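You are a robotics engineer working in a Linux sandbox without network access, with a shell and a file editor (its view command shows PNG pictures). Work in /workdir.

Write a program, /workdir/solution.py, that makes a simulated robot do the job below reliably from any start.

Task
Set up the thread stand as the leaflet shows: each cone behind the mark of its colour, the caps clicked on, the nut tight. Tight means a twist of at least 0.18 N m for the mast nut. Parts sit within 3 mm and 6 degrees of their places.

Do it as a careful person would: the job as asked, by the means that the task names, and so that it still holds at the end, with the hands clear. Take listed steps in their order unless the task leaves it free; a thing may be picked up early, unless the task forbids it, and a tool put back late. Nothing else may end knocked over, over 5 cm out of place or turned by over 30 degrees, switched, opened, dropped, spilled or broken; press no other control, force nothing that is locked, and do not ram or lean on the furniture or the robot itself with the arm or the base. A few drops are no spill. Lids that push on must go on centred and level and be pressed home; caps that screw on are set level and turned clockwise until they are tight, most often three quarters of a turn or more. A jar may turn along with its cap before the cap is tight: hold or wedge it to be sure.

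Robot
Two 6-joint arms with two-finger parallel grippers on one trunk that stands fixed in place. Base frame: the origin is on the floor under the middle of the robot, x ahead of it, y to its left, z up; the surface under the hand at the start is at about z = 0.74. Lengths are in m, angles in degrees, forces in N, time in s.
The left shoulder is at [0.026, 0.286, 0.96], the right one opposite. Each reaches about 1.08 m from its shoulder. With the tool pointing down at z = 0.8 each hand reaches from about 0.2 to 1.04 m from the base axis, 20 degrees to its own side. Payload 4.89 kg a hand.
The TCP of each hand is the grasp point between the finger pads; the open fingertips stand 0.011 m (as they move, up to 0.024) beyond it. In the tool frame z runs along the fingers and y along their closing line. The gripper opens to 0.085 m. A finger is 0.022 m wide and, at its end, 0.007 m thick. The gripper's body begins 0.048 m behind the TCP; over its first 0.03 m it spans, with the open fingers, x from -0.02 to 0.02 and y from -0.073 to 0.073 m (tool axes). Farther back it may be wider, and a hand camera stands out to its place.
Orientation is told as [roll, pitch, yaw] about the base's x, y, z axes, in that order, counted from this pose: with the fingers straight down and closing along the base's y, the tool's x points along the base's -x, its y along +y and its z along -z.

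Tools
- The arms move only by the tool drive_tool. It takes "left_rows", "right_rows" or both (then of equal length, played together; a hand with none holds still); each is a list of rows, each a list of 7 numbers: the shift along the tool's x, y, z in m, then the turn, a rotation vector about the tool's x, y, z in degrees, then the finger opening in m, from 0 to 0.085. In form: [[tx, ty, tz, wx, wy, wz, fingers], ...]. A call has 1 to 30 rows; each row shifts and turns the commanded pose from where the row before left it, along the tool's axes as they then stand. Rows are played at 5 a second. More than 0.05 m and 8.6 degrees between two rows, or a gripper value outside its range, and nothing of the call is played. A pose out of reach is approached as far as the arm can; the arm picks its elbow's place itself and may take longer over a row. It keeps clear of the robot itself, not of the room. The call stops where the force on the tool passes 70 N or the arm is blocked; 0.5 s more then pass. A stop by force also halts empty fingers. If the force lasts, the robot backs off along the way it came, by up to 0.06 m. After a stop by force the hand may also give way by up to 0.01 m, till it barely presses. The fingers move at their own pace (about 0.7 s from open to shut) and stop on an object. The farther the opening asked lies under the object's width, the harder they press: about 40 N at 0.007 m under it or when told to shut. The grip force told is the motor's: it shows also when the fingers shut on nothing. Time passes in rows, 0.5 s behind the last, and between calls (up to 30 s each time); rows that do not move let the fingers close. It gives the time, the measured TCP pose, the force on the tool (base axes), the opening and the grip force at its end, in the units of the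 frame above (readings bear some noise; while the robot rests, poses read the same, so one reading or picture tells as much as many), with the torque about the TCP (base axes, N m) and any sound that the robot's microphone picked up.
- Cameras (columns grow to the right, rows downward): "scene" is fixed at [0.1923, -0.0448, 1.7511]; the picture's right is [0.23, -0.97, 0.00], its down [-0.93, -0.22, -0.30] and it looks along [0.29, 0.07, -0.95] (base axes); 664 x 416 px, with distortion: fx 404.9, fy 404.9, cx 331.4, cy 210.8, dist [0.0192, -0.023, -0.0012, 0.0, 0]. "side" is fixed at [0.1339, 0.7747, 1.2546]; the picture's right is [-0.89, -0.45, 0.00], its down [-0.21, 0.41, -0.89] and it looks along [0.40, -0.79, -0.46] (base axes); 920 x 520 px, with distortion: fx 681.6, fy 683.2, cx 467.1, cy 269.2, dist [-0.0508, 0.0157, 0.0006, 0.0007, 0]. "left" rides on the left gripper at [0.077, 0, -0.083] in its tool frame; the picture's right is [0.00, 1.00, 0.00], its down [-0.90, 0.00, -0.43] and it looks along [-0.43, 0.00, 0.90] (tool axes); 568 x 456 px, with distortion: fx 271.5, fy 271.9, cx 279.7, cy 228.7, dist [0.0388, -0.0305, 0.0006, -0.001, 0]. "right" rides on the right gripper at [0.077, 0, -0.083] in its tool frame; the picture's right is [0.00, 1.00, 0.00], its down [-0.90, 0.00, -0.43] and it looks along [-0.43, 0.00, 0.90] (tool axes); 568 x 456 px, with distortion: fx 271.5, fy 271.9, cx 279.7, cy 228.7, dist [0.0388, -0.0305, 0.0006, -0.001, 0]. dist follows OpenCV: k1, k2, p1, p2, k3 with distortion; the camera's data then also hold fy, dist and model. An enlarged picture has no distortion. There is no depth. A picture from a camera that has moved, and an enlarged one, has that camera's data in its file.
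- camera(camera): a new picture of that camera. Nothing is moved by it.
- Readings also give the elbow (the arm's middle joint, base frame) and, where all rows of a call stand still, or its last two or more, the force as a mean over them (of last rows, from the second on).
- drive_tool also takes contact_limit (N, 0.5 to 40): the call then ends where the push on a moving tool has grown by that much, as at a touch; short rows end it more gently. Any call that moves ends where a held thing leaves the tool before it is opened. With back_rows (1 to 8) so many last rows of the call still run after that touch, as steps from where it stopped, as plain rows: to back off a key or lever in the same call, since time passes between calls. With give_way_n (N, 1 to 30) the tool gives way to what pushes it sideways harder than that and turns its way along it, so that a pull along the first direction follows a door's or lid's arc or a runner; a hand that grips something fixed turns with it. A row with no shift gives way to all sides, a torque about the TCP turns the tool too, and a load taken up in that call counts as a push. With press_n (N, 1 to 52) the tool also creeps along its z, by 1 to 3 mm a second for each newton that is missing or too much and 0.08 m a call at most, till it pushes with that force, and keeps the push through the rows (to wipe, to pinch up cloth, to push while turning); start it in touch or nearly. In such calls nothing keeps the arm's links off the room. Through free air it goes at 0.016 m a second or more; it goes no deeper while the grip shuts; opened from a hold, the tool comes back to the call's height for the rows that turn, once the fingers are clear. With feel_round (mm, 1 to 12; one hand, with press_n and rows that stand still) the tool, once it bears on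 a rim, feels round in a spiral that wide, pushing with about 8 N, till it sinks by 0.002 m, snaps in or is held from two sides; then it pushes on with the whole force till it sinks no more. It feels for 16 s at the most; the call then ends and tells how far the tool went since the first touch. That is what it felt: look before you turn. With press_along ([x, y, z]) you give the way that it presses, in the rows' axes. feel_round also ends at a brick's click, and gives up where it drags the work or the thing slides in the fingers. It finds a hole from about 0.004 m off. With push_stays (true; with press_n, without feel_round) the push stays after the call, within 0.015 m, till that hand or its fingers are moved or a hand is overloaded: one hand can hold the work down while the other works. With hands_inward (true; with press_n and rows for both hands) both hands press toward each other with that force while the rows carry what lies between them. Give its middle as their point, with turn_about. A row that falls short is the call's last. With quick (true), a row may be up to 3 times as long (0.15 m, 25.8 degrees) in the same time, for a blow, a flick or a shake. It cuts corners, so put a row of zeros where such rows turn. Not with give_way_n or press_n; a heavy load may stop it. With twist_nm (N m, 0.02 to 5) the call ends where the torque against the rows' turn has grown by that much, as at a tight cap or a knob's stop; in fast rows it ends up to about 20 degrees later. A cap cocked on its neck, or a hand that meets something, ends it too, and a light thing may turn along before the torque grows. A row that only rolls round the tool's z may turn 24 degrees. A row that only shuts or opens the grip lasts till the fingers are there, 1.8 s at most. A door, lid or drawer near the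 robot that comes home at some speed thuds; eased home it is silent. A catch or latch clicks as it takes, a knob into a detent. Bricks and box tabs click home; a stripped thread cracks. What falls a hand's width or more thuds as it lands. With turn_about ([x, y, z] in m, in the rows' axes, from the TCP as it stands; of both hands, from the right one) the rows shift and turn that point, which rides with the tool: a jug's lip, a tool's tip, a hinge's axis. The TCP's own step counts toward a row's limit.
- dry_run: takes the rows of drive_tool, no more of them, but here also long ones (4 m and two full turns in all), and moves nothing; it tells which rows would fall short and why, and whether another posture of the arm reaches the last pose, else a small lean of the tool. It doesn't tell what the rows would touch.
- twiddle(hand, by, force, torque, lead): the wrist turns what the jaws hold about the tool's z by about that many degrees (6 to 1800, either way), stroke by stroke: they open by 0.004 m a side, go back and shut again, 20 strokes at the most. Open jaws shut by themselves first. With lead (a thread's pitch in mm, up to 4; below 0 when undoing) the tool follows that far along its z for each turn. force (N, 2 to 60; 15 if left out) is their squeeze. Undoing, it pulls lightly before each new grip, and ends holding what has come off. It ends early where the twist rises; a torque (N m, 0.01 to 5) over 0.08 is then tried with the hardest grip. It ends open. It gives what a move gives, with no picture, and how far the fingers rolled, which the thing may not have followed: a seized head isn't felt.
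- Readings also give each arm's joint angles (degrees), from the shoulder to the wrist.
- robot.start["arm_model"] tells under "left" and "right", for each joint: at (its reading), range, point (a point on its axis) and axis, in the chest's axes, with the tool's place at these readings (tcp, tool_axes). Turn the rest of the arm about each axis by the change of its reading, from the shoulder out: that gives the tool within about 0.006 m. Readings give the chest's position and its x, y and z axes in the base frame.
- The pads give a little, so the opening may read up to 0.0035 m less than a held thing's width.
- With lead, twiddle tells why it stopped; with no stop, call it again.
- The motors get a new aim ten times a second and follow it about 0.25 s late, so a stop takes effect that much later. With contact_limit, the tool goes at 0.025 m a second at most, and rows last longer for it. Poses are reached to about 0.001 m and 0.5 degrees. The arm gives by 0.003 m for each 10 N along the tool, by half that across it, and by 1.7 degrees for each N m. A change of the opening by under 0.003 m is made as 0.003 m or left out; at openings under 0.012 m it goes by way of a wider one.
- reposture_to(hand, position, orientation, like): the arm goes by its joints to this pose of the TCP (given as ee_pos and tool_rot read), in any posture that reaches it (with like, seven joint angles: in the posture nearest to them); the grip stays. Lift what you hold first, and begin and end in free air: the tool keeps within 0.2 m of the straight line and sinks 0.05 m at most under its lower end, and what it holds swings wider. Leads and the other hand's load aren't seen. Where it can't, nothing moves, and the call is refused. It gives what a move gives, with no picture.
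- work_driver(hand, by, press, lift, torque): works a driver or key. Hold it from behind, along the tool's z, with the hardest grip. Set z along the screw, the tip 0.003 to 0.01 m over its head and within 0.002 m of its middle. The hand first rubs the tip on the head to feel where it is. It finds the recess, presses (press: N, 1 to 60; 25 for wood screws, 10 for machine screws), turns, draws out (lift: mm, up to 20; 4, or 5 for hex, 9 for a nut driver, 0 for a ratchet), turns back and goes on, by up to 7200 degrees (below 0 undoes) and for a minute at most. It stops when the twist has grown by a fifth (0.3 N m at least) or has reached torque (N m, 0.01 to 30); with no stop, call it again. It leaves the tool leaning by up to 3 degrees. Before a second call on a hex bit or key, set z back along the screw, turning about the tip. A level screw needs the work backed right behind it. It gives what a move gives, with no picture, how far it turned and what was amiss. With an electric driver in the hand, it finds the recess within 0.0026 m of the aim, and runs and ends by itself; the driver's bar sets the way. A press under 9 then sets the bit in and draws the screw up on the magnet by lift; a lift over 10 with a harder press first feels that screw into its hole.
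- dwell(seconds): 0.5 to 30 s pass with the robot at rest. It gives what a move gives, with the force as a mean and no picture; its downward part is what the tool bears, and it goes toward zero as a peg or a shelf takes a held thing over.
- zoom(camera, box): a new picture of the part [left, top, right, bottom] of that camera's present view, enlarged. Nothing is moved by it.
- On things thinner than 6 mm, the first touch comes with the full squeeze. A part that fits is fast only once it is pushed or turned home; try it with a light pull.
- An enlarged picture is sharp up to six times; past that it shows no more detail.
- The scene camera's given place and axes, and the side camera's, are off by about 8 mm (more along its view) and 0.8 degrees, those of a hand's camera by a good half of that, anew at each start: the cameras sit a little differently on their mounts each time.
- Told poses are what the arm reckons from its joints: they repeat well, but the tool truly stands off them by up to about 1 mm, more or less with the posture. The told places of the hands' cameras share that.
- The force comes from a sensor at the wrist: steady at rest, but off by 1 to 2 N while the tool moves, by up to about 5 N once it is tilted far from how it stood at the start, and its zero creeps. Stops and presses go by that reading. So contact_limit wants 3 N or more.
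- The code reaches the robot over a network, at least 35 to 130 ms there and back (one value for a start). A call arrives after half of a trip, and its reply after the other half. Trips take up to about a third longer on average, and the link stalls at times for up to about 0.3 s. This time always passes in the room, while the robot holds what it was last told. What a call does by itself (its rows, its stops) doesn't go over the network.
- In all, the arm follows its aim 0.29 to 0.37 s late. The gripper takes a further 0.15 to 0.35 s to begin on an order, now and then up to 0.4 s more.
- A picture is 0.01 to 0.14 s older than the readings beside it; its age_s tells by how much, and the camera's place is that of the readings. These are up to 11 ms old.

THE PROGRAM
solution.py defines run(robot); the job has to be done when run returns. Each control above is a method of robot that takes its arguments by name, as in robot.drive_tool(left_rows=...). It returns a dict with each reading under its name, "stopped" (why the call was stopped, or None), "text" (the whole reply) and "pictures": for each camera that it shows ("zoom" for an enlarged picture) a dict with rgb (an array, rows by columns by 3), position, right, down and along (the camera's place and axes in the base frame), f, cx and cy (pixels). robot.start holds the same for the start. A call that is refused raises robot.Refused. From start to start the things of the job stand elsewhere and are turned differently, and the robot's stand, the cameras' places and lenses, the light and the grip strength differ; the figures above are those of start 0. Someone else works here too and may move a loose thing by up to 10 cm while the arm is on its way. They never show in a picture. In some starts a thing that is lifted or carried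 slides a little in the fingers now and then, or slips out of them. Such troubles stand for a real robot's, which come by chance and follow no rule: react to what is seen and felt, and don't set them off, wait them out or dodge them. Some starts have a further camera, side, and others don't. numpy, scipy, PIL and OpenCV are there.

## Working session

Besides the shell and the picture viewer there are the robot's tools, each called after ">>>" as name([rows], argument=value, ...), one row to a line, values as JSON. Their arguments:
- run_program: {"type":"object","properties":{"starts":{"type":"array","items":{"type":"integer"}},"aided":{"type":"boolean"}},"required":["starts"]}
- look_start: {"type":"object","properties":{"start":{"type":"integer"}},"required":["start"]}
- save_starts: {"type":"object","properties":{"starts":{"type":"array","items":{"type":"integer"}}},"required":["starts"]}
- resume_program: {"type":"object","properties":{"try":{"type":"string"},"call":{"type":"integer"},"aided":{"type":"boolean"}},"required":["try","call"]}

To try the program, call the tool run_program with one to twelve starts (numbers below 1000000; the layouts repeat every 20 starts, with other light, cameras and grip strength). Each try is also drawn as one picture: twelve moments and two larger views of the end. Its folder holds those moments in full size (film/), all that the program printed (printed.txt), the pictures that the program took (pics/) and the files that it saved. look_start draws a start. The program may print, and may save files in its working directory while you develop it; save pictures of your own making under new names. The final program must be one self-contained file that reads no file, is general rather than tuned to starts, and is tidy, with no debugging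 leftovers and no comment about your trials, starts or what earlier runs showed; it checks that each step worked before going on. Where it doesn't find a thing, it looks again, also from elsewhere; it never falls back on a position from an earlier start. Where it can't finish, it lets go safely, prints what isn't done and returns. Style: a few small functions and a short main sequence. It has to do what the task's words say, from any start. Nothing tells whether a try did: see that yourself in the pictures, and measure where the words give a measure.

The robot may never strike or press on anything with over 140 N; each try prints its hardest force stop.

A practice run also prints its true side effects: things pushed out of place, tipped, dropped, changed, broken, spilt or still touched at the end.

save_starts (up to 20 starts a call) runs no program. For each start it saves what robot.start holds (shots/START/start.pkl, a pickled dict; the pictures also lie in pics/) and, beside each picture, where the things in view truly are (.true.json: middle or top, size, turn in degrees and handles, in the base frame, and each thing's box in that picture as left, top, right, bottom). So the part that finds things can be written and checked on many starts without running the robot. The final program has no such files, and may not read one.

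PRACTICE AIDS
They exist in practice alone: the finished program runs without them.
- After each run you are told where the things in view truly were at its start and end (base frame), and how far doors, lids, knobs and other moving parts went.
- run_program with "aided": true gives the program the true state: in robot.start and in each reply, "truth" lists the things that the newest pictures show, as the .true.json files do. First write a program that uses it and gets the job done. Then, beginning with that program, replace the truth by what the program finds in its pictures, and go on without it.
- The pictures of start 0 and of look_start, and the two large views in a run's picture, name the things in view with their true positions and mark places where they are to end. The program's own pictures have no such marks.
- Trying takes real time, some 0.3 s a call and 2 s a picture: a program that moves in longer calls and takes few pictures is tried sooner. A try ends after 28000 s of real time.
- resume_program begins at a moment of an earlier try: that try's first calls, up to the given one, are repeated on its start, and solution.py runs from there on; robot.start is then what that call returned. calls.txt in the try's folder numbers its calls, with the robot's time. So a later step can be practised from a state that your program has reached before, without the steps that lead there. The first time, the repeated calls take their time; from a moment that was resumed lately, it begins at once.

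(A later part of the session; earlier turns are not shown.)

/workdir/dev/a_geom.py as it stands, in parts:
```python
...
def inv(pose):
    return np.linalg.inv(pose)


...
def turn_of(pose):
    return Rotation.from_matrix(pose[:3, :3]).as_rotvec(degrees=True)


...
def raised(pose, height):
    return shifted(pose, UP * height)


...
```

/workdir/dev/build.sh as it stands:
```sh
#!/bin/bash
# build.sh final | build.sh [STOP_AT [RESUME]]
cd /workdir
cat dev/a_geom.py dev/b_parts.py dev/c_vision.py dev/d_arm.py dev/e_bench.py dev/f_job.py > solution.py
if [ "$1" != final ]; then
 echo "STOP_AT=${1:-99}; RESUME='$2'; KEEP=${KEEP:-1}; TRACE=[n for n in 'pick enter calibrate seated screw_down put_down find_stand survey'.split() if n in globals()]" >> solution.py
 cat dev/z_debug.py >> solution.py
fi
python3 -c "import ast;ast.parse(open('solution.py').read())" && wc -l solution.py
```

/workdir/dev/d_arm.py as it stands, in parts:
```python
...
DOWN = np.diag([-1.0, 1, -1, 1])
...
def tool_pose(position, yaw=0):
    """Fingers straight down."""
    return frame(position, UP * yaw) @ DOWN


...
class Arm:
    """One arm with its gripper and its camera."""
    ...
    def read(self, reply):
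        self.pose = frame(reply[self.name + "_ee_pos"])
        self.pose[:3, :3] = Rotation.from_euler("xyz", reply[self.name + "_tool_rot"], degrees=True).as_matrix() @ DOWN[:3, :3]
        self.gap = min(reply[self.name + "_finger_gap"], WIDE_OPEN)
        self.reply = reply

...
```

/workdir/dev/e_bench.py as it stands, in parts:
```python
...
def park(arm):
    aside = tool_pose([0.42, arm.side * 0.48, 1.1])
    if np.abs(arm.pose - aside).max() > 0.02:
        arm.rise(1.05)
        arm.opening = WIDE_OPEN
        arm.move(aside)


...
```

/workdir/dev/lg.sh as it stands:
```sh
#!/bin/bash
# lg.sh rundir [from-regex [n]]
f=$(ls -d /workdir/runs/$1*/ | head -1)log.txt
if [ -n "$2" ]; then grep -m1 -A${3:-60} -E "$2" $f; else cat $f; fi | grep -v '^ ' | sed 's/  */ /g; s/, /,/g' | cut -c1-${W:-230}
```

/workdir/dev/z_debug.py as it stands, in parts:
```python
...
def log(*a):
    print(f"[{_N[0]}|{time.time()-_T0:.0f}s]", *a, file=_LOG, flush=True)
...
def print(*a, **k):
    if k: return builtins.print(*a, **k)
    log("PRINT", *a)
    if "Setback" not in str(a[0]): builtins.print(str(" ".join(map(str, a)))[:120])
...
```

>>> run_program(starts=[41,42,44,45])

```text
start 41: the program ran to its end; ended at 822 s after 504 calls; force stops 0; side effects: none; picture: runs/021_start41/film.png
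truly, at the start (base frame, m): thread stand base middle [0.522, 0.02, 0.801], turned -90.0 degrees; cone cushion middle [0.351, 0.342, 0.744], turned -3.0 degrees; cone holder middle [0.415, 0.263, 0.758], turned -8.0 degrees; thread cone middle [0.645, 0.252, 0.782], turned -105.0 degrees; cone cushion middle [0.416, 0.066, 0.744], turned -100.0 degrees; cone holder middle [0.438, -0.064, 0.758], turned 165.0 degrees; thread cone middle [0.52, 0.25, 0.782], turned -78.0 degrees; cone cushion middle [0.647, 0.14, 0.744], turned -145.0 degrees; cone holder middle [0.715, 0.328, 0.758], turned 127.0 degrees; thread cone middle [0.637, 0.367, 0.782], turned -120.0 degrees; cone cushion middle [0.343, -0.176, 0.744], turned -108.0 degrees; cone holder middle [0.439, 0.145, 0.758], turned -5.0 degrees; thread cone middle [0.462, 0.367, 0.782], turned -73.0 degrees; mast foot middle [0.555, -0.203, 0.795], turned -85.0 degrees; mast rod middle [0.561, -0.262, 0.802], turned -85.0 degrees; thread guide bar middle [0.332, 0.019, 0.745], turned -83.0 degrees
truly, at the end (base frame, m): thread stand base middle [0.522, 0.02, 0.801], turned -90.0 degrees; cone cushion middle [0.531, 0.142, 0.758], turned -92.0 degrees; cone holder middle [0.53, 0.072, 0.781], turned -104.0 degrees; thread cone middle [0.529, 0.142, 0.805], turned 165.0 degrees; cone cushion middle [0.53, -0.032, 0.758], turned -22.0 degrees; cone holder middle [0.53, -0.102, 0.781], turned -111.0 degrees; thread cone middle [0.531, 0.073, 0.805], turned -167.0 degrees; cone cushion middle [0.53, 0.072, 0.758], turned 131.0 degrees; cone holder middle [0.53, -0.032, 0.781], turned -147.0 degrees; thread cone middle [0.53, -0.032, 0.805], turned -29.0 degrees; cone cushion middle [0.53, -0.102, 0.758], turned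 -11.0 degrees; cone holder middle [0.53, 0.142, 0.781], turned -82.0 degrees; thread cone middle [0.53, -0.103, 0.805], turned 17.0 degrees; mast foot middle [0.53, 0.02, 0.805], turned -91.0 degrees; mast rod middle [0.53, 0.02, 0.892], turned -92.0 degrees; thread guide bar middle [0.53, 0.02, 0.933], turned -89.0 degrees
The thread stand is set up.

start 42: the program ran to its end; ended at 423 s after 292 calls; force stops 0; side effects: none; picture: runs/021_start42/film.png
truly, at the start (base frame, m): thread stand base middle [0.472, 0.07, 0.801], turned -90.0 degrees; cone cushion middle [0.57, 0.201, 0.744], turned -122.0 degrees; cone holder middle [0.315, 0.431, 0.758], turned 43.0 degrees; thread cone middle [0.58, 0.299, 0.782], turned -80.0 degrees; cone cushion middle [0.373, 0.066, 0.744], turned 81.0 degrees; cone holder middle [0.424, 0.44, 0.758], turned 90.0 degrees; thread cone middle [0.437, 0.308, 0.782], turned -84.0 degrees; cone cushion middle [0.286, -0.252, 0.744], turned -155.0 degrees; cone holder middle [0.571, 0.121, 0.758], turned -102.0 degrees; thread cone middle [0.638, 0.39, 0.782], turned -66.0 degrees; cone cushion middle [0.372, -0.046, 0.744], turned -121.0 degrees; cone holder middle [0.369, 0.221, 0.758], turned -148.0 degrees; thread cone middle [0.519, 0.418, 0.782], turned -98.0 degrees; mast foot middle [0.505, -0.156, 0.795], turned -85.0 degrees; mast rod middle [0.511, -0.215, 0.802], turned -85.0 degrees; thread guide bar middle [0.305, 0.07, 0.745], turned -90.0 degrees
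truly, at the end (base frame, m): thread stand base middle [0.472, 0.07, 0.801], turned -90.0 degrees; cone cushion middle [0.48, 0.192, 0.758], turned 116.0 degrees; cone holder middle [0.315, 0.431, 0.758], turned 43.0 degrees; thread cone middle [0.58, 0.299, 0.782], turned -80.0 degrees; cone cushion middle [0.48, 0.121, 0.758], turned -14.0 degrees; cone holder middle [0.48, 0.122, 0.781], turned 0.0 degrees; thread cone middle [0.437, 0.308, 0.782], turned -84.0 degrees; cone cushion middle [0.48, -0.052, 0.758], turned -67.0 degrees; cone holder middle [0.48, 0.018, 0.781], turned 24.0 degrees; thread cone middle [0.638, 0.39, 0.782], turned -66.0 degrees; cone cushion middle [0.48, 0.018, 0.758], turned -32.0 degrees; cone holder middle [0.48, 0.192, 0.781], turned 110.0 degrees; thread cone middle [0.519, 0.418, 0.782], turned -98.0 degrees; mast foot middle [0.505, -0.156, 0.795], turned -85.0 degrees; mast rod middle [0.511, -0.215, 0.802], turned -85.0 degrees; thread guide bar middle [0.305, 0.07, 0.745], turned -90.0 degrees
Not done: holder, yellow cone, green cone, red cone, blue cone, cap, cap, cap, cap, mast foot, mast rod, guide bar, nut

start 44: the program ran to its end; ended at 748 s after 442 calls; force stops 0; side effects: none; picture: runs/021_start44/film.png
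truly, at the start (base frame, m): thread stand base middle [0.561, 0.061, 0.801], turned -92.0 degrees; cone cushion middle [0.451, 0.156, 0.744], turned 104.0 degrees; cone holder middle [0.789, 0.424, 0.758], turned -30.0 degrees; thread cone middle [0.667, 0.296, 0.782], turned -90.0 degrees; cone cushion middle [0.712, 0.21, 0.744], turned -164.0 degrees; cone holder middle [0.861, 0.309, 0.758], turned 88.0 degrees; thread cone middle [0.486, 0.271, 0.782], turned -85.0 degrees; cone cushion middle [0.461, -0.03, 0.744], turned -12.0 degrees; cone holder middle [0.659, 0.121, 0.758], turned 123.0 degrees; thread cone middle [0.659, 0.38, 0.782], turned -90.0 degrees; cone cushion middle [0.434, -0.314, 0.744], turned 137.0 degrees; cone holder middle [0.385, 0.461, 0.758], turned 54.0 degrees; thread cone middle [0.589, 0.301, 0.782], turned -1.0 degrees; mast foot middle [0.609, -0.153, 0.795], turned -90.0 degrees; mast rod middle [0.609, -0.213, 0.802], turned -90.0 degrees; thread guide bar middle [0.369, -0.071, 0.745], turned 87.0 degrees
truly, at the end (base frame, m): thread stand base middle [0.561, 0.061, 0.801], turned -92.0 degrees; cone cushion middle [0.571, 0.112, 0.758], turned 12.0 degrees; cone holder middle [0.805, 0.389, 0.756], turned 18.0 degrees; thread cone middle [0.667, 0.296, 0.782], turned -90.0 degrees; cone cushion middle [0.574, 0.183, 0.758], turned 120.0 degrees; cone holder middle [0.567, 0.008, 0.781], turned 105.0 degrees; thread cone middle [0.486, 0.271, 0.782], turned -85.0 degrees; cone cushion middle [0.567, 0.009, 0.758], turned 70.0 degrees; cone holder middle [0.573, 0.182, 0.781], turned 47.0 degrees; thread cone middle [0.659, 0.38, 0.782], turned -90.0 degrees; cone cushion middle [0.565, -0.062, 0.758], turned -141.0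 degrees; cone holder middle [0.571, 0.112, 0.781], turned -36.0 degrees; thread cone middle [0.589, 0.301, 0.782], turned -1.0 degrees; mast foot middle [0.609, -0.153, 0.795], turned -90.0 degrees; mast rod middle [0.609, -0.213, 0.802], turned -90.0 degrees; thread guide bar middle [0.369, -0.071, 0.745], turned 87.0 degrees
Not done: holder, yellow cone, green cone, red cone, blue cone, cap, cap, cap, cap, mast foot, mast rod, guide bar, nut

start 45: the program ran to its end; ended at 1192 s after 729 calls; force stops 0; side effects: none; picture: runs/021_start45/film.png
truly, at the start (base frame, m): thread stand base middle [0.508, 0.04, 0.801], turned -90.0 degrees; cone cushion middle [0.642, 0.07, 0.744], turned 2.0 degrees; cone holder middle [0.352, 0.218, 0.758], turned -21.0 degrees; thread cone middle [0.624, 0.202, 0.782], turned -76.0 degrees; cone cushion middle [0.417, 0.134, 0.744], turned 91.0 degrees; cone holder middle [0.416, 0.029, 0.758], turned -149.0 degrees; thread cone middle [0.542, 0.254, 0.782], turned -92.0 degrees; cone cushion middle [0.629, -0.034, 0.744], turned -102.0 degrees; cone holder middle [0.396, 0.326, 0.758], turned -79.0 degrees; thread cone middle [0.651, 0.318, 0.782], turned -99.0 degrees; cone cushion middle [0.416, -0.089, 0.744], turned 100.0 degrees; cone holder middle [0.497, 0.439, 0.758], turned 5.0 degrees; thread cone middle [0.552, 0.333, 0.782], turned -90.0 degrees; mast foot middle [0.552, -0.188, 0.795], turned -89.0 degrees; mast rod middle [0.553, -0.248, 0.802], turned -89.0 degrees; thread guide bar middle [0.355, 0.034, 0.745], turned -90.0 degrees
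truly, at the end (base frame, m): thread stand base middle [0.508, 0.04, 0.801], turned -90.0 degrees; cone cushion middle [0.516, 0.092, 0.758], turned -87.0 degrees; cone holder middle [0.516, -0.083, 0.781], turned 65.0 degrees; thread cone middle [0.516, 0.162, 0.805], turned -165.0 degrees; cone cushion middle [0.516, 0.162, 0.758], turned 1.0 degrees; cone holder middle [0.516, 0.091, 0.781], turned 116.0 degrees; thread cone middle [0.517, 0.091, 0.805], turned 148.0 degrees; cone cushion middle [0.516, -0.012, 0.758], turned -25.0 degrees; cone holder middle [0.516, 0.162, 0.781], turned -165.0 degrees; thread cone middle [0.515, -0.013, 0.805], turned -10.0 degrees; cone cushion middle [0.516, -0.082, 0.758], turned -165.0 degrees; cone holder middle [0.516, -0.013, 0.781], turned 99.0 degrees; thread cone middle [0.515, -0.082, 0.805], turned -1.0 degrees; mast foot middle [0.516, 0.04, 0.805], turned 89.0 degrees; mast rod middle [0.516, 0.04, 0.892], turned 88.0 degrees; thread guide bar middle [0.516, 0.04, 0.933], turned 91.0 degrees
The thread stand is set up.
```

```bash
cd /workdir; for s in 41 42 44 45; do echo == $s; grep -E "SETBACK|END|Traceback" runs/021_start$s/log.txt | cut -c1-150; done
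```

```text
== 41
[504|1420s] END
== 42
[183|284s] SETBACK the left arm was held up (None)
[193|292s] SETBACK the left arm was held up (None)
[203|299s] SETBACK the left arm was held up (None)
[213|307s] SETBACK the left arm was held up (None)
[223|316s] SETBACK the left arm was held up (None)
[233|323s] SETBACK the left arm was held up (None)
[238|328s] SETBACK no holder where it seemed to be
[270|365s] SETBACK the left arm was held up (None)
[280|374s] SETBACK the left arm was held up (None)
[290|381s] SETBACK the left arm was held up (None)
[292|383s] END
== 44
[166|261s] SETBACK the holder left the fingers
[189|291s] SETBACK no holder where it seemed to be
[216|327s] SETBACK no holder where it seemed to be
[244|363s] SETBACK no holder where it seemed to be
[271|398s] SETBACK no holder where it seemed to be
[299|436s] SETBACK no holder where it seemed to be
[327|473s] SETBACK no holder where it seemed to be
[355|511s] SETBACK no holder where it seemed to be
[383|548s] SETBACK no holder where it seemed to be
[412|586s] SETBACK no holder where it seemed to be
[440|624s] SETBACK no holder where it seemed to be
[442|626s] END
== 45
[164|269s] SETBACK no holder where it seemed to be
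[169|274s] SETBACK no holder where it seemed to be
[174|279s] SETBACK no holder where it seemed to be
[201|314s] SETBACK no holder where it seemed to be
[206|319s] SETBACK no holder where it seemed to be
[233|354s] SETBACK no holder where it seemed to be
[240|361s] SETBACK no holder where it seemed to be
[245|366s] SETBACK no holder where it seemed to be
[295|445s] SETBACK no holder where it seemed to be
[324|484s] SETBACK no holder where it seemed to be
[351|520s] SETBACK no holder where it seemed to be
[379|555s] SETBACK no holder where it seemed to be
[729|1670s] END
```

View /workdir/runs/021_start41/film.png

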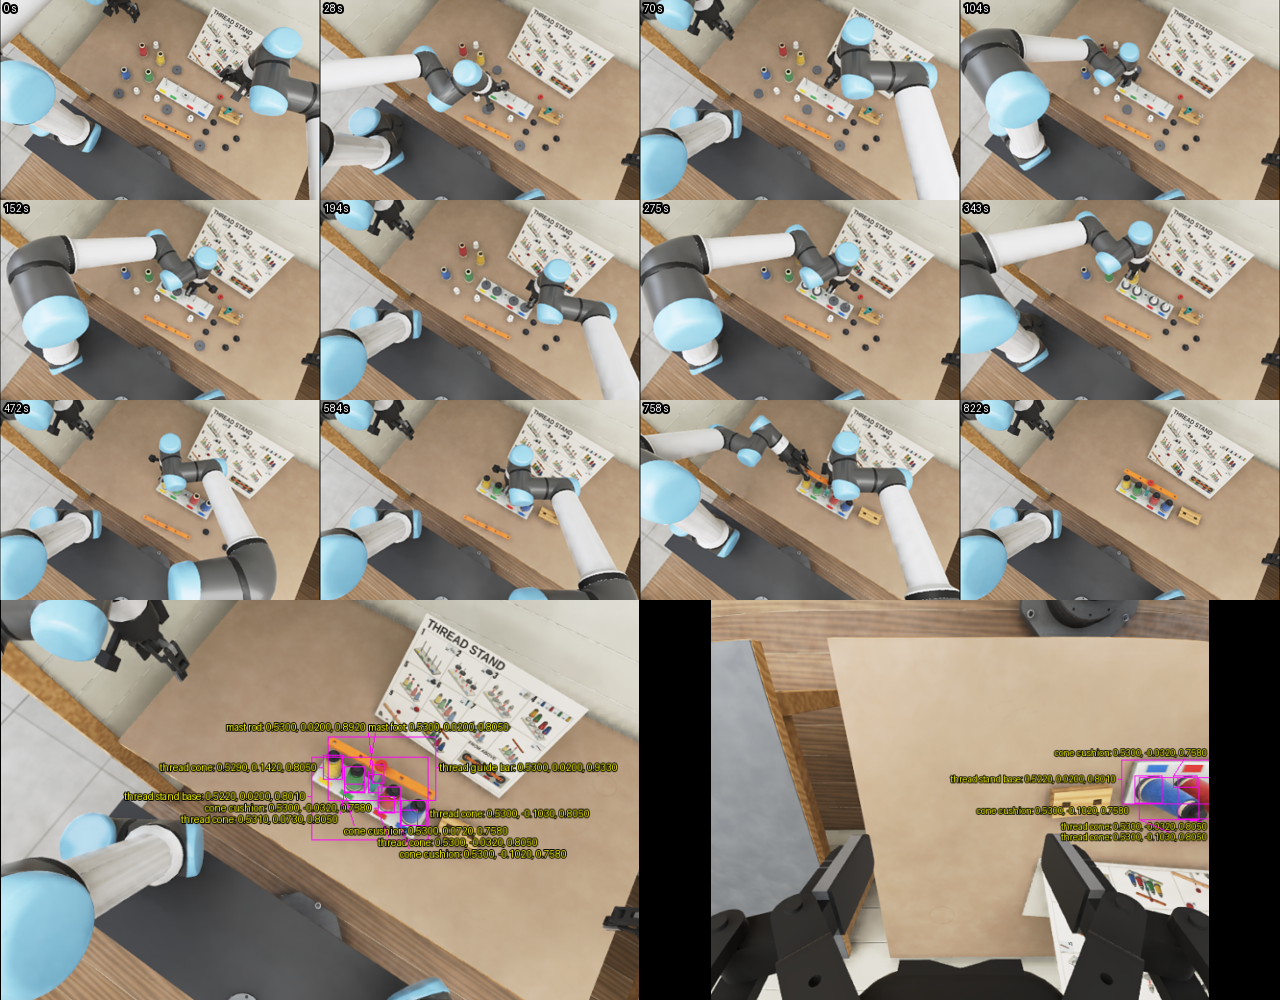

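```bash
cd /workdir; W=260 dev/lg.sh 021_start42 "STEP 7 holder try 0" 22; echo; W=200 dev/lg.sh 021_start44 "STEP 7 holder try 0" 32
```

```text
[175|277s] ==== STEP 7 holder try 0 loose: rac51,-19 gui31,7 cap37,-16 cap43,-15 cap37,-26 cap42,-25 gre44,31 red65,39 blu52,42 hol31,43 yel58,30 nut55,-6
[175|277s] > pick left holder holder
[176|279s] drive l 18 t 285.4 [0.3136,0.4309,0.9308] [0.2,-0.2,0.2] F [0.1,-0.3,-0.2] gap 0.0853 0.1 Tq [0.04,0.01,0.02] 
[176|279s] off goal [-0.6 -0.7 0.8] [ 0.2 -0.2 0.2]
[178|281s] fit holder share 0.64 (315.0,430.9,740.7|[-0. 0. 0.]) d (-0.1,-0.4,1.1|[-0. 0. 0.])
[179|282s] drive l 6 t 288.1 [0.3138,0.4308,0.8171] [-0.3,0.2,0.2] F [0.4,-0.1,0.3] gap 0.038 0.1 Tq [0.02,0.06,0.02] 
[179|282s] off goal [-1.2 -0.1 0.4] [-0.3 0.2 0.2]
[180|283s] fit holder share 0.66 (315.2,431.1,741.3|[-0. 0. 0.]) d (0.2,0.2,0.6|[-0. 0. 0.])
[181|283s] drive l 3 t 289.2 [0.3155,0.4313,0.8162] [-0.3,0.2,0.2] F [0.2,-0.2,0.4] gap 0.038 0.0 Tq [0.01,0.02,0.02] left hand out of reach,approached as far as the arm can: row 1 (row 1: the arm would meet the robot's body; short by 0.009 m and 0.0 degrees)
[182|284s] drive l 3 t 290.1 [0.3154,0.4312,0.8161] [-0.3,0.2,0.2] F [0.4,-0.4,0.6] gap 0.038 0.0 Tq [0.04,0.08,0.01] left hand out of reach,approached as far as the arm can: row 1 (row 1: the arm would meet the robot's body; short by 0.01 m and 0.0 degrees)
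[183|284s] drive l 3 t 291.0 [0.3154,0.4312,0.8161] [-0.3,0.2,0.2] F [0.3,-0.5,0.5] gap 0.038 0.1 Tq [0.06,0.05,0.02] left hand out of reach,approached as far as the arm can: row 1 (row 1: the arm would meet the robot's body; short by 0.009 m and 0.0 degrees)
[183|284s] SETBACK the left arm was held up (None)
[183|284s] PRINT Setback: the left arm was held up (None)
[184|285s] drive l 5 t 292.6 [0.3145,0.4303,0.9209] [-0.3,0.2,0.2] F [0.6,-0.3,0.0] gap 0.038 0.1 Tq [0.0,0.07,0.0] 
[184|285s] off goal [-0.9 -0.9 -0.8] [ 0. 0. -0.]
[185|286s] drive r 3 t 293.9 [0.4194,-0.4799,1.0989] [0.4,0.1,-0.1] F [0.5,-0.6,0.8] gap 0.0853 0.1 Tq [0.07,0.09,0.01] 
[185|286s] ==== STEP 7 holder try 1 loose: rac51,-19 gui31,7 cap37,-16 cap43,-15 cap37,-26 cap42,-25 gre44,31 red65,39 blu52,42 yel58,30 nut55,-6 hol32,43
[185|286s] > pick left holder holder
[186|287s] drive l 7 t 296.0 [0.3154,0.4311,0.9302] [0.0,-0.1,-0.1] F [0.4,-0.4,-0.2] gap 0.0853 0.0 Tq [0.05,0.03,0.02] 
[188|289s] fit holder share 0.61 (315.0,430.8,740.6|[-0. 0. -0.]) d (-1.6,-0.4,1.0|[-0. 0. -0.])
[189|290s] drive l 6 t 298.8 [0.3148,0.4314,0.8165] [0.2,-0.1,-0.1] F [0.0,-0.3,0.5] gap 0.038 0.1 Tq [0.04,-0.01,0.02] 
[190|291s] fit holder share 0.68 (315.2,431.2,741.3|[-0. 0. -0.]) d (0.2,0.5,0.7|[-0. 0. 0.])
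[191|291s] drive l 3 t 299.9 [0.3148,0.4314,0.8166] [0.2,-0.1,-0.1] F [0.2,-0.2,0.6] gap 0.038 0.0 Tq [0.01,0.02,0.02] left hand out of reach,approached as far as the arm can: row 1 (row 1: the arm would meet the robot's body; short by 0.01 m and 0.0 degrees)

[186|287s] ==== STEP 7 holder try 0 loose: rac61,-18 red66,38 gre49,27 cap44,-16 cap51,-15 gui37,-7 cap44,-22 cap53,-21 yel67,30 blu59,30 nut71,-13 hol80,39
[186|287s] > pick left holder holder
[187|289s] drive l 18 t 315.4 [0.8046,0.3919,0.9305] [0.2,-0.1,0.1] F [-0.2,-0.1,0.1] gap 0.0853 0.0 Tq [0.01,-0.05,-0.03] 
[189|291s] fit holder share 0.28 (803.4,393.6,739.9|[-0. 0. -0.]) d (-0.7,1.3,-0.1|[-0. 0. -0.])
[189|291s] SETBACK no holder where it seemed to be
[189|291s] PRINT Setback: no holder where it seemed to be
[190|292s] drive l 3 t 317.5 [0.8046,0.3918,0.9305] [0.2,-0.1,0.1] F [0.0,-0.4,0.7] gap 0.0853 0.0 Tq [0.05,-0.02,-0.02] 
[191|293s] drive r 3 t 318.9 [0.4201,-0.4805,1.1002] [0.1,0.1,-0.1] F [-0.1,0.0,-0.3] gap 0.0853 0.1 Tq [-0.01,0.0,0.01] 
[191|293s] ==== STEP 7 holder try 1 loose: rac61,-18 red66,38 gre49,27 cap44,-16 cap51,-15 gui37,-7 cap44,-22 cap53,-21 yel67,30 blu59,30 nut71,-13
[191|293s] > survey 
[192|293s] drive l 5 t 320.6 [0.8046,0.3919,1.0508] [0.2,-0.1,0.1] F [0.1,-0.3,0.0] gap 0.0853 0.0 Tq [0.03,-0.01,-0.02] 
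[192|293s] off goal [0. 0.1 0.8] [-0. 0. -0.]
[193|295s] drive l 11 t 323.6 [0.4205,0.4803,1.099] [0.2,-0.1,0.1] F [0.3,0.2,0.1] gap 0.0853 0.0 Tq [-0.01,0.02,-0.01] 
[193|295s] off goal [ 0.5 0.3 -1. ] [ 0.2 -0.1 0.1]
[194|296s] drive l 6 t 325.5 [0.4195,0.331,1.1015] [-0.2,10.1,-0.3] F [-0.4,-0.1,0.4] gap 0.0853 0.1 Tq [0.02,-0.09,0.01] 
[194|296s] off goal [-0.5 1. 1.5] [-0.2 0.1 -0.3]
[196|298s] drive l 7 t 327.8 [0.62,0.3196,1.0994] [-0.2,-0.1,0.2] F [-0.4,0.2,0.4] gap 0.0853 0.0 Tq [-0.03,-0.06,0.0] 
[196|298s] off goal [ 0. -0.4 -0.6] [-0.2 -0.1 0.2]
[198|300s] drive l 10 t 330.7 [0.6188,0.0005,1.0992] [0.1,-0.1,-0.3] F [0.1,0.1,0.2] gap 0.0853 0.0 Tq [-0.01,-0.01,-0.01] 
[198|300s] off goal [-1.2 0.5 -0.8] [ 0.1 -0.1 -0.3]
[200|301s] drive l 6 t 332.8 [0.4501,-0.0004,1.101] [0.0,0.0,0.2] F [0.2,0.3,0.1] gap 0.0853 0.1 Tq [-0.05,0.02,-0.01] 
[200|301s] off goal [ 0.1 -0.4 1. ] [0. 0. 0.2]
[202|307s] drive l 3 t 337.2 [0.4503,-0.0004,1.101] [0.0,0.0,0.2] F [0.0,-0.1,-0.1] gap 0.0853 0.1 Tq [0.02,-0.01,-0.02] 
[203|309s] drive l 13 t 340.6 [0.4199,0.48,1.0997] [0.0,0.2,0.1] F [0.2,-0.2,0.7] gap 0.0853 0.0 Tq [0.04,0.01,-0.01] 
[204|310s] drive r 6 t 342.6 [0.4203,-0.3301,1.1003] [0.1,10.1,0.0] F [0.6,0.0,0.0] gap 0.0853 0.1 Tq [-0.01,0.09,0.0] 
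[206|312s] drive r 7 t 344.9 [0.6198,-0.3198,1.1001] [-0.1,0.1,-0.1] F [-0.4,0.1,-0.7] gap 0.0853 0.0 Tq [-0.02,-0.04,0.0] 
[208|314s] drive r 10 t 347.8 [0.6195,0.0001,1.099] [-0.1,0.1,-0.1] F [0.1,-0.4,0.0] gap 0.0853 0.1 Tq [0.07,0.01,0.0] 
[208|314s] off goal [-0.5 0.1 -1. ] [-0.1 0.1 -0.1]
[210|316s] drive r 6 t 349.8 [0.4496,-0.0011,1.0995] [0.0,-0.2,-0.1] F [0.6,0.6,0.1] gap 0.0853 0.1 Tq [-0.07,0.08,0.01] 
[210|316s] off goal [-0.4 -1.1 -0.5] [-0. -0.2 -0.1]
[212|321s] drive r 3 t 354.3 [0.4498,-0.0011,1.0994] [0.0,-0.1,-0.1] F [0.8,0.6,0.2] gap 0.0853 0.0 Tq [-0.07,0.1,0.01] 
[213|323s] drive r 13 t 357.7 [0.4217,-0.4792,1.1002] [0.1,-0.2,0.5] F [0.6,0.6,0.1] gap 0.0853 0.1 Tq [-0.09,0.09,0.0] 
[213|323s] off goal [1.7 0.8 0.2] [ 0.1 -0.2 0.5]
```

```bash
cd /workdir; grep -E "STEP [4-8] |SETBACK|fit holder" runs/021_start45/log.txt | cut -c1-250 | head -60
```

```text
[119|201s] ==== STEP 4 holder try 0 loose: blu56,33 hol49,44 gre54,26 red65,32 rac55,-22 gui35,3 hol35,22 hol40,33 yel63,21 nut65,-21 hol42,3 cap38,-18 cap39,-27 cap46,-29 cap47,-19
[124|208s] fit holder share 0.5 (395.4,326.4,741.1|[-0. -0.  0.]) d (-0.3,-0.4,1.5|[-0. -0.  0.])
[126|210s] fit holder share 0.53 (395.7,326.0,741.6|[-0. -0. -0.]) d (0.3,-0.5,0.6|[-0. -0.  0.])
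[132|219s] fit holder share 0.64 (517.0,126.6,875.9|[ -0.3   0.1 -89.9]) d (0.1,0.2,0.1|[-0.1 -0.3 -0. ])
[132|219s] fit holder share 0.64 (517.0,126.4,875.8|[ -0.6  -0.1 -89.9]) d (0.3,0.1,0.1|[-0.2 -0.6 -0. ])
[132|219s] fit holder share 0.65 (516.8,126.5,875.9|[ -0.7   0.2 -89.9]) d (0.2,0.0,0.1|[-0.5 -0.5 -0. ])
[139|230s] fit holder share 0.39 (516.1,162.4,765.8|[ -0.2   0.2 -90.3]) d (-0.9,0.1,2.8|[-0.3 -0.  -0. ])
[141|232s] fit holder share 0.42 (516.3,162.3,766.0|[  0.7  -0.9 -90.2]) d (-0.9,0.4,3.0|[ 1.  -0.1 -0. ])
[143|234s] fit holder share 0.54 (516.6,162.2,764.9|[  0.2   0.6 -90.3]) d (-0.8,0.7,1.9|[-0.2  0.5 -0. ])
[143|234s] ==== STEP 5 holder try 0 loose: hol49,44 red65,32 rac55,-22 gui35,3 yel63,21 nut65,-21 hol42,3 cap38,-18 cap39,-27 cap46,-29 cap47,-19 gre55,25 blu56,33 hol35,22
[146|240s] fit holder share 0.56 (415.6,29.7,741.2|[ 0.  0. -0.]) d (-0.7,-0.0,1.6|[ 0.  0. -0.])
[148|242s] fit holder share 0.56 (415.8,29.4,741.9|[ 0. -0. -0.]) d (0.2,-0.3,0.7|[ 0. -0. -0.])
[154|251s] fit holder share 0.66 (515.7,57.2,876.1|[ -0.3  -0.1 -89.8]) d (0.2,0.2,0.2|[0.1 0.  0. ])
[154|251s] fit holder share 0.69 (515.7,57.2,876.1|[ -0.3  -0.1 -89.8]) d (0.2,0.2,0.2|[ 0.1 -0.1  0. ])
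[154|251s] fit holder share 0.6 (515.6,56.9,874.8|[  1.1   1.7 -89.8]) d (0.5,0.1,-1.1|[-0.2  2.   0. ])
[161|265s] fit holder share 0.51 (515.8,92.0,765.4|[ -0.2   0.3 -90. ]) d (-0.2,-0.3,2.4|[-0.3  0.1  0. ])
[161|265s] ==== STEP 6 holder try 0 loose: hol49,44 red65,32 rac55,-22 yel63,21 nut65,-21 cap38,-18 cap39,-27 cap46,-29 cap47,-19 gre55,25 blu56,33 hol35,22 gui35,4
[164|269s] fit holder share 0.31 (496.7,439.4,740.2|[ 0. -0. -0.]) d (-0.5,0.2,0.6|[ 0. -0. -0.])
[164|269s] SETBACK no holder where it seemed to be
[166|270s] ==== STEP 6 holder try 1 loose: red65,32 rac55,-22 yel63,21 nut65,-21 cap38,-18 cap39,-27 cap46,-29 cap47,-19 blu56,33 hol35,22 gui35,4 gre54,25
[169|274s] fit holder share 0.37 (351.4,218.4,740.1|[ 0. -0. -0.]) d (-0.7,0.1,0.5|[ 0. -0. -0.])
[169|274s] SETBACK no holder where it seemed to be
[171|276s] ==== STEP 6 holder try 2 loose: rac55,-22 yel63,21 nut65,-21 cap38,-18 cap39,-27 cap46,-29 cap47,-19 blu56,33 gui35,4 gre55,26 red66,32 hol50,44
[174|279s] fit holder share 0.3 (496.7,439.1,740.2|[ 0. -0. -0.]) d (0.4,0.2,0.6|[ 0. -0. -0.])
[174|279s] SETBACK no holder where it seemed to be
[176|280s] ==== STEP 6 holder try 3 loose: rac55,-22 yel63,21 nut65,-21 cap38,-18 cap39,-27 cap46,-29 cap47,-19 blu56,33 gui35,4 red66,32 gre54,25
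[201|314s] fit holder share 0.47 (351.0,218.4,741.2|[ 0. -0. -0.]) d (-1.2,-0.3,1.5|[ 0. -0. -0.])
[201|314s] SETBACK no holder where it seemed to be
[203|315s] ==== STEP 6 holder try 4 loose: blu56,33 cap39,-26 rac55,-22 cap46,-29 cap47,-19 nut65,-21 cap38,-18 gui35,3 yel63,20 gre55,25 red66,32 hol50,44
[206|319s] fit holder share 0.31 (496.8,439.3,740.1|[ 0. -0.  0.]) d (-1.5,0.0,0.5|[ 0. -0.  0.])
[206|319s] SETBACK no holder where it seemed to be
[208|320s] ==== STEP 6 holder try 5 loose: blu56,33 cap39,-26 rac55,-22 cap46,-29 cap47,-19 nut65,-21 cap38,-18 gui35,3 yel63,20 red66,32 gre54,25
[233|354s] fit holder share 0.25 (496.7,439.3,740.1|[ 0.1 -0.  -0. ]) d (-0.6,0.3,0.5|[ 0.1 -0.  -0. ])
[233|354s] SETBACK no holder where it seemed to be
[235|355s] ==== STEP 6 holder try 6 loose: blu55,34 cap39,-26 rac55,-22 cap46,-29 cap47,-19 nut65,-21 yel63,20 red65,32 hol35,22 cap38,-18 gui35,4 gre54,25
[238|359s] fit holder share 0.58 (351.1,218.7,741.0|[ 0. -0. -0.]) d (-0.6,-0.0,1.4|[ 0. -0. -0.])
[240|361s] fit holder share 0.45 (351.3,218.4,742.0|[-0. -0. -0.]) d (0.1,-0.3,1.0|[-0.  0.  0.])
[240|361s] SETBACK no holder where it seemed to be
[242|362s] ==== STEP 6 holder try 7 loose: blu55,34 cap39,-26 rac55,-22 cap46,-29 cap47,-19 nut65,-21 yel63,20 cap38,-18 gui35,4 gre55,25 red66,32 hol50,44
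[245|366s] fit holder share 0.28 (496.7,439.2,740.1|[ 0.1 -0.  -0. ]) d (-0.6,0.1,0.5|[ 0.1 -0.  -0. ])
[245|366s] SETBACK no holder where it seemed to be
[247|368s] ==== STEP 6 holder try 8 loose: blu55,34 cap39,-26 rac55,-22 cap46,-29 cap47,-19 nut65,-21 yel63,20 cap38,-18 gui35,4 red66,32 gre54,25
[273|403s] fit holder share 0.52 (496.7,438.7,740.8|[ 0. -0.  0.]) d (-1.6,0.8,1.2|[ 0. -0.  0.])
[275|405s] fit holder share 0.56 (496.9,438.8,741.5|[ 0. -0.  0.]) d (0.2,0.0,0.7|[-0. -0.  0.])
[281|414s] fit holder share 0.69 (516.8,22.5,875.0|[ 0.  -0.2 90.1]) d (-0.3,0.1,0.0|[-0.   0.1  0. ])
[281|414s] fit holder share 0.69 (516.9,22.4,875.1|[-0.1 -0.3 90.1]) d (-0.4,0.1,0.1|[-0.1  0.2  0. ])
[281|415s] fit holder share 0.7 (517.0,22.4,875.1|[-0.3 -0.5 90.1]) d (-0.4,-0.0,0.1|[-0.4  0.2 -0. ])
[288|435s] fit holder share 0.38 (515.0,-12.5,765.8|[ -0.4   0.4 -90.3]) d (-0.1,-0.1,2.8|[-0.5 -0.   0. ])
[290|437s] fit holder share 0.39 (515.1,-12.2,765.2|[ -0.3  -0.4 -90.3]) d (-0.4,-0.0,2.2|[ 0.1 -0.5  0. ])
[292|439s] fit holder share 0.56 (516.0,-12.4,765.0|[  0.1  -0.5 -90.3]) d (-0.3,0.9,2.0|[ 0.4 -0.2 -0. ])
[292|439s] ==== STEP 7 holder try 0 loose: red65,32 cap39,-26 cap46,-29 cap47,-19 nut65,-21 yel63,21 blu56,34 hol35,22 cap38,-18 rac55,-22 gui35,3 gre55,25
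[295|445s] fit holder share 0.4 (351.1,218.4,740.9|[-0. -0. -0.]) d (-0.3,-0.1,1.2|[-0. -0. -0.])
[295|445s] SETBACK no holder where it seemed to be
[297|447s] ==== STEP 7 holder try 1 loose: cap39,-26 cap46,-29 cap47,-19 nut65,-21 blu56,34 cap38,-18 rac55,-22 gui35,3 yel63,20 gre55,25 red66,32
[322|482s] fit holder share 0.52 (350.9,218.3,741.1|[ 0. -0. -0.]) d (-1.3,-0.3,1.4|[ 0. -0. -0.])
[324|484s] fit holder share 0.47 (351.0,218.2,741.9|[ 0. -0. -0.]) d (0.1,-0.1,0.8|[-0.  0. -0.])
[324|484s] SETBACK no holder where it seemed to be
[326|485s] ==== STEP 7 holder try 2 loose: cap39,-26 rac55,-22 cap47,-29 cap47,-19 nut65,-21 blu55,34 cap38,-18 gui35,4 yel63,20 gre55,25 red66,32
[351|520s] fit holder share 0.47 (351.1,218.5,741.0|[-0. -0. -0.]) d (-1.3,-0.2,1.4|[-0. -0. -0.])
[351|520s] SETBACK no holder where it seemed to be
```

```bash
cd /workdir; cat tmp/mg.py; R=runs/021_start45; python3 tmp/mg.py tmp/m.png 3 0.75 $R/f124hol.jpg $R/f126hol.jpg $R/f164hol.jpg $R/f169hol.jpg $R/f132hol.jpg $R/f139hol.jpg runs/021_start44/f189hol.jpg runs/021_start42/f178hol.jpg runs/021_start42/f180hol.jpg; W=250 dev/lg.sh 021_start44 "STEP 6 holder try 0" 22
```

```text
import sys,numpy as np
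from PIL import Image, ImageDraw
out,cols,scale=sys.argv[1],int(sys.argv[2]),float(sys.argv[3])
fs=sys.argv[4:]
ims=[Image.open(f).convert('RGB') for f in fs]
ims=[i.resize((int(i.width*scale),int(i.height*scale)),Image.LANCZOS) for i in ims]
W=max(i.width for i in ims);H=max(i.height for i in ims)
M=Image.new('RGB',(W*cols,H*((len(ims)+cols-1)//cols)))
for j,(i,f) in enumerate(zip(ims,fs)):
    ImageDraw.Draw(i).text((3,3),f.split('/')[-1][:-4],fill=(255,0,255))
    M.paste(i,((j%cols)*W,(j//cols)*H))
M.save(out)
[157|250s] ==== STEP 6 holder try 0 loose: rac61,-18 red66,38 hol79,42 gre49,27 cap44,-16 cap51,-15 gui37,-7 cap44,-22 cap53,-21 yel67,30 blu59,30 hol86,31 nut71,-13
[157|250s] > pick left holder holder
[158|252s] drive l 18 t 269.5 [0.7879,0.4248,0.9313] [0.1,0.0,0.1] F [0.1,-0.4,0.5] gap 0.0853 0.1 Tq [0.04,-0.01,-0.01] 
[158|252s] off goal [-1.3 -0.1 1.3] [0.1 0. 0.1]
[160|254s] fit holder share 0.68 (788.6,423.5,740.6|[0. 0. 0.]) d (-0.7,0.5,0.7|[0. 0. 0.])
[161|255s] drive l 6 t 272.3 [0.7895,0.4241,0.8165] [0.1,0.0,0.1] F [0.0,-0.1,0.3] gap 0.0384 0.0 Tq [0.03,-0.02,-0.01] 
[161|255s] off goal [ 0.9 0.7 -0.1] [0.1 0. 0.1]
[162|256s] fit holder share 0.75 (788.9,423.8,740.8|[0. 0. 0.]) d (0.4,0.4,0.1|[0. 0. 0.])
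[163|257s] drive l 3 t 273.9 [0.7891,0.4234,0.8066] [0.1,0.0,0.1] F [0.0,0.1,0.5] gap 0.0384 0.0 Tq [-0.01,-0.02,-0.01] 
[164|258s] drive l 1 {'contact_limit': 5} t 275.3 [0.7896,0.4233,0.7898] [0.1,0.0,0.1] F [0.0,0.2,0.5] gap 0.0384 0.0 Tq [-0.05,-0.03,-0.01] 
[165|259s] drive l 1 t 277.7 [0.7896,0.4233,0.7899] [0.1,0.0,0.1] F [0.2,-0.3,0.7] gap 0.0252 20.6 Tq [0.03,0.0,0.0] 
[165|259s] > enter left holder
[166|261s] drive l 20 t 280.0 [0.7475,0.3533,0.9306] [-0.1,-0.3,16.2] F [-0.3,-0.2,-0.1] gap 0.0196 0.1 Tq [0.02,-0.05,-0.02] STOP heard: thud / stopped in row 8 (left hand): the held thing left the tool; the commanded pose is now the measured one
[166|261s] SETBACK the holder left the fingers
[166|261s] PRINT Setback: the holder left the fingers
[167|262s] drive l 3 t 281.3 [0.7475,0.3533,0.9306] [-0.2,-0.2,16.1] F [0.0,-0.1,0.0] gap 0.0196 0.1 Tq [0.01,-0.01,-0.02] 
[168|263s] drive r 3 t 282.7 [0.42,-0.4806,1.1002] [0.1,0.1,-0.1] F [0.5,0.7,-0.2] gap 0.0853 0.0 Tq [-0.09,0.06,0.0] 
[168|263s] off goal [ 0.2 -0.6 -0.4] [-0. 0. 0.]
[168|263s] ==== STEP 6 holder try 1 loose: rac61,-18 red66,38 gre49,27 cap44,-16 cap51,-15 gui37,-7 cap44,-22 cap53,-21 yel67,30 blu59,30 hol86,31 nut71,-13
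[168|263s] > pick left holder holder
[169|264s] drive l 14 t 287.1 [0.8607,0.31,0.9302] [0.0,-0.1,75.1] F [-0.3,-0.1,0.2] gap 0.0853 0.2 Tq [-0.01,-0.04,-0.02] 
[171|267s] fit holder share 0.6 (861.1,309.4,740.5|[ 0. 0. -0.]) d (1.1,-0.3,0.6|[ 0. 0. -0.])
[172|268s] drive l 6 t 289.9 [0.862,0.3096,0.8159] [0.1,-0.1,75.1] F [0.1,0.1,0.5] gap 0.0384 0.0 Tq [-0.03,-0.01,-0.01] 
```

View /workdir/tmp/m.png

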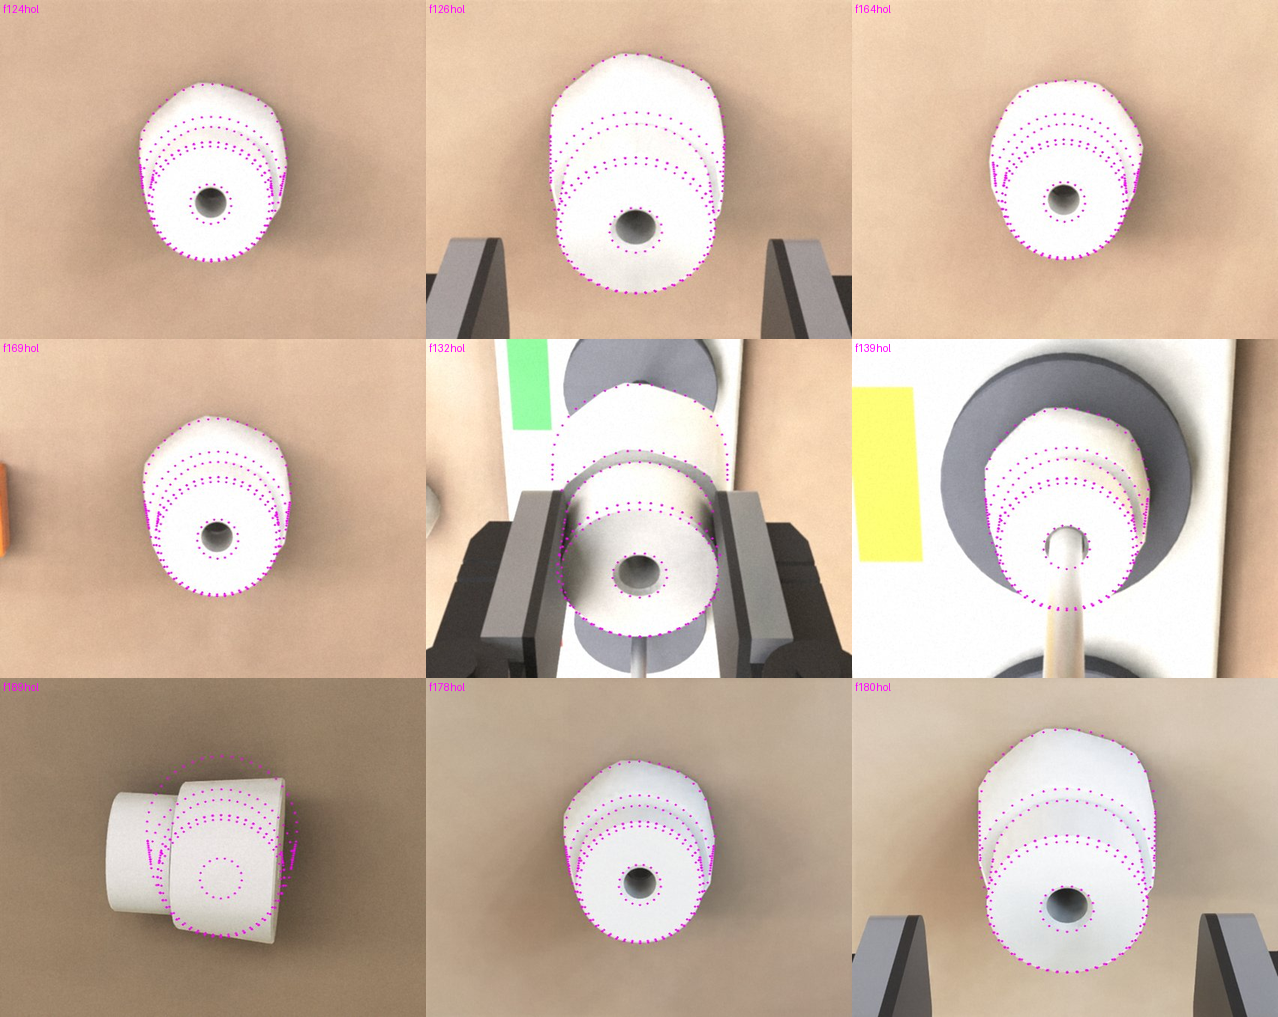

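```bash
cd /workdir; cat dev/exp.sh; cat dev/e8.py; cat dev/off.py; ls shots | head -30; python3 - <<'E'
import json,glob
f=glob.glob('/workdir/shots/2/pics/*scene.true.json')[0]
print(open(f).read()[:1500])
E
```

```text
#!/bin/bash
# exp.sh file : dev build with another run()
cd /workdir; dev/build.sh 99 >/dev/null; cat $1 >> solution.py

def run(robot):
    robot = _Robot(robot); _CAL[0]=True
    arms, bench = _restore(robot, pickle.load(open('/workdir/runs/018_start0/state20.pkl', "rb")))
    helper, arm = arms; arm.kind=None
    try:
        arm.fingers(0.034)
        arm.move(tool_pose([.6166,-.0423,.9655],60))
        arm.fingers(0.0)
        for i in range(22):
            st=arm.play([[0,0,0,0,0,2,arm.opening]]*2)
            if 'heard' in arm.reply['text']: break
    except Exception: log(traceback.format_exc())
import glob,json,pickle,time,os
exec(''.join(open(f'/workdir/dev/{f}.py').read() for f in('a_geom','b_parts','c_vision','d_arm','e_bench','f_job')))
from PIL import Image
np.set_printoptions(precision=2,suppress=True,linewidth=200)
ALL={k.name:k for k in [*LOOSE_KINDS,FOOT,ROD,STAND,OPEN_PADS,PIN_END,SOCKET,FOOT_HEAD,SPIGOT,STUD]}
def pp(p): return f"({p[0,3]*1000:.1f},{p[1,3]*1000:.1f},{p[2,3]*1000:.1f}|{np.round(turn_of(p),1)})"
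def truth(i):
    T={}
    for f in glob.glob(f'/workdir/shots/{i%20}/pics/*.true.json'):
        for t in json.load(open(f))['things']: T[(t['name'],tuple(t['centre']))]=t
    return list(T.values())
def load(f,h,err=np.eye(4)):
    P,L=pickle.load(open(f,'rb'))
    T=frame(L[h+'_ee_pos']);T[:3,:3]=Rotation.from_euler('xyz',L[h+'_tool_rot'],degrees=True).as_matrix()@np.diag([-1.,1,-1])
    return View(P,T,np.array([.077,0,-.083]),err,[(gripper(L[h+'_finger_gap']),T)])
def loadfit(f):
    "views, kind, guess, spread, pose, share"
    D,k,*rest=pickle.load(open(f,'rb'));V=[]
    for d in D:
        v=View.__new__(View);v.__dict__.update(d);v.tool=d['blockers'][0][1];v.blockers=[(gripper(d['gap']),v.tool)]+[(ALL[n].solids,q) for n,q in d['blockers'][1:]];V.append(v)
    oth=[(ALL[n].solids,q) for n,q in rest[4]] if len(rest)>4 else []
    return (V[-1],ALL.get(k),*rest[:4],oth)
def draw(v,kind,pose,im=None,col=(255,0,255),others=()):
    im=v.rgb.copy() if im is None else im
    E=visible_edges(v,kind,pose,others)
    for u in v.project(carry(pose,E[:,:3])): cv2.circle(im,tuple(int(a*16) for a in u),12,col,-1,cv2.LINE_AA,4)
    return im
0
1
10
11
12
13
14
15
16
17
18
19
2
3
4
5
6
7
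8
9
{"time_s": 0.0, "things": [{"name": "thread stand base", "centre": [0.472, 0.07, 0.801], "size": [0.32, 0.088, 0.122], "yaw": -90.0, "tilt": 0, "foot_top_z": [0.74, 0.862], "box": [313, 162, 432, 243]}, {"name": "cone cushion", "centre": [0.57, 0.201, 0.744], "size": [0.054, 0.054, 0.009], "yaw": -122.0, "tilt": 0, "foot_top_z": [0.74, 0.749], "box": [336, 142, 355, 161]}, {"name": "cone holder", "centre": [0.315, 0.431, 0.758], "size": [0.036, 0.036, 0.036], "yaw": 43.0, "tilt": 0, "foot_top_z": [0.74, 0.776], "box": [220, 181, 235, 196]}, {"name": "thread cone", "centre": [0.58, 0.299, 0.782], "size": [0.053, 0.053, 0.085], "yaw": -80.0, "tilt": 0, "foot_top_z": [0.74, 0.825], "box": [308, 114, 327, 142]}, {"name": "cone cushion", "centre": [0.373, 0.066, 0.744], "size": [0.054, 0.054, 0.009], "yaw": 81.0, "tilt": 0, "foot_top_z": [0.74, 0.749], "box": [345, 224, 366, 244]}, {"name": "cone holder", "centre": [0.424, 0.44, 0.758], "size": [0.036, 0.036, 0.036], "yaw": 90.0, "tilt": 0, "foot_top_z": [0.74, 0.776], "box": [239, 147, 253, 162]}, {"name": "thread cone", "centre": [0.437, 0.308, 0.782], "size": [0.053, 0.053, 0.085], "yaw": -84.0, "tilt": 0, "foot_top_z": [0.74, 0.825], "box": [278, 157, 299, 183]}, {"name": "cone cushion", "centre": [0.286, -0.252, 0.744], "size": [0.054, 0.054, 0.009], "yaw": -155.0, "tilt": 0, "foot_top_z": [0.74, 0.749], "box": [440, 313, 463, 336]}, {"name": "cone holder", "centre": [0.571, 0.121, 0.758], "size": [0.036, 0.036, 0.036], "yaw"
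```

```bash
cd /workdir; cat > dev/e9.py <<'E'

def run(robot):
    arm = Arm(robot, "left", 1)
    park(arm)
    def test(goal):
        up = raised(goal, 0.95 - goal[2, 3])
        rows = []
        for a, b in ((arm.pose, up), (up, goal)):
            s = inv(a) @ b
            ta, tb = turn_of(a @ DOWN), turn_of(b @ DOWN)
            rows.append([*s[:3, 3].tolist(), *turn_of(s).tolist(), 0.04])
        return robot.dry_run(left_rows=rows)
    r = test(tool_pose([0.315, 0.431, 0.78], 0)); log({k: v for k, v in r.items() if k != 'pictures'})
    r = test(tool_pose([0.5, 0.431, 0.78], 0)); log({k: v for k, v in r.items() if k != 'pictures'})
    for y in (0.5, 0.43, 0.35, 0.25, 0.1, -0.05):
        for x in (0.26, 0.29, 0.32, 0.35):
            out = []
            for yaw in (-110, -60, 0, 60, 110):
                t = test(tool_pose([x, y, 0.765], yaw))["text"]
                out.append("B" if "body" in t else "x" if "short" in t and "no row" not in t else ".")
            log(x, y, "".join(out), t[:200].replace("\n", " / ") if x == 0.26 else "")
E
dev/exp.sh dev/e9.py
```

```text
(no output)
```

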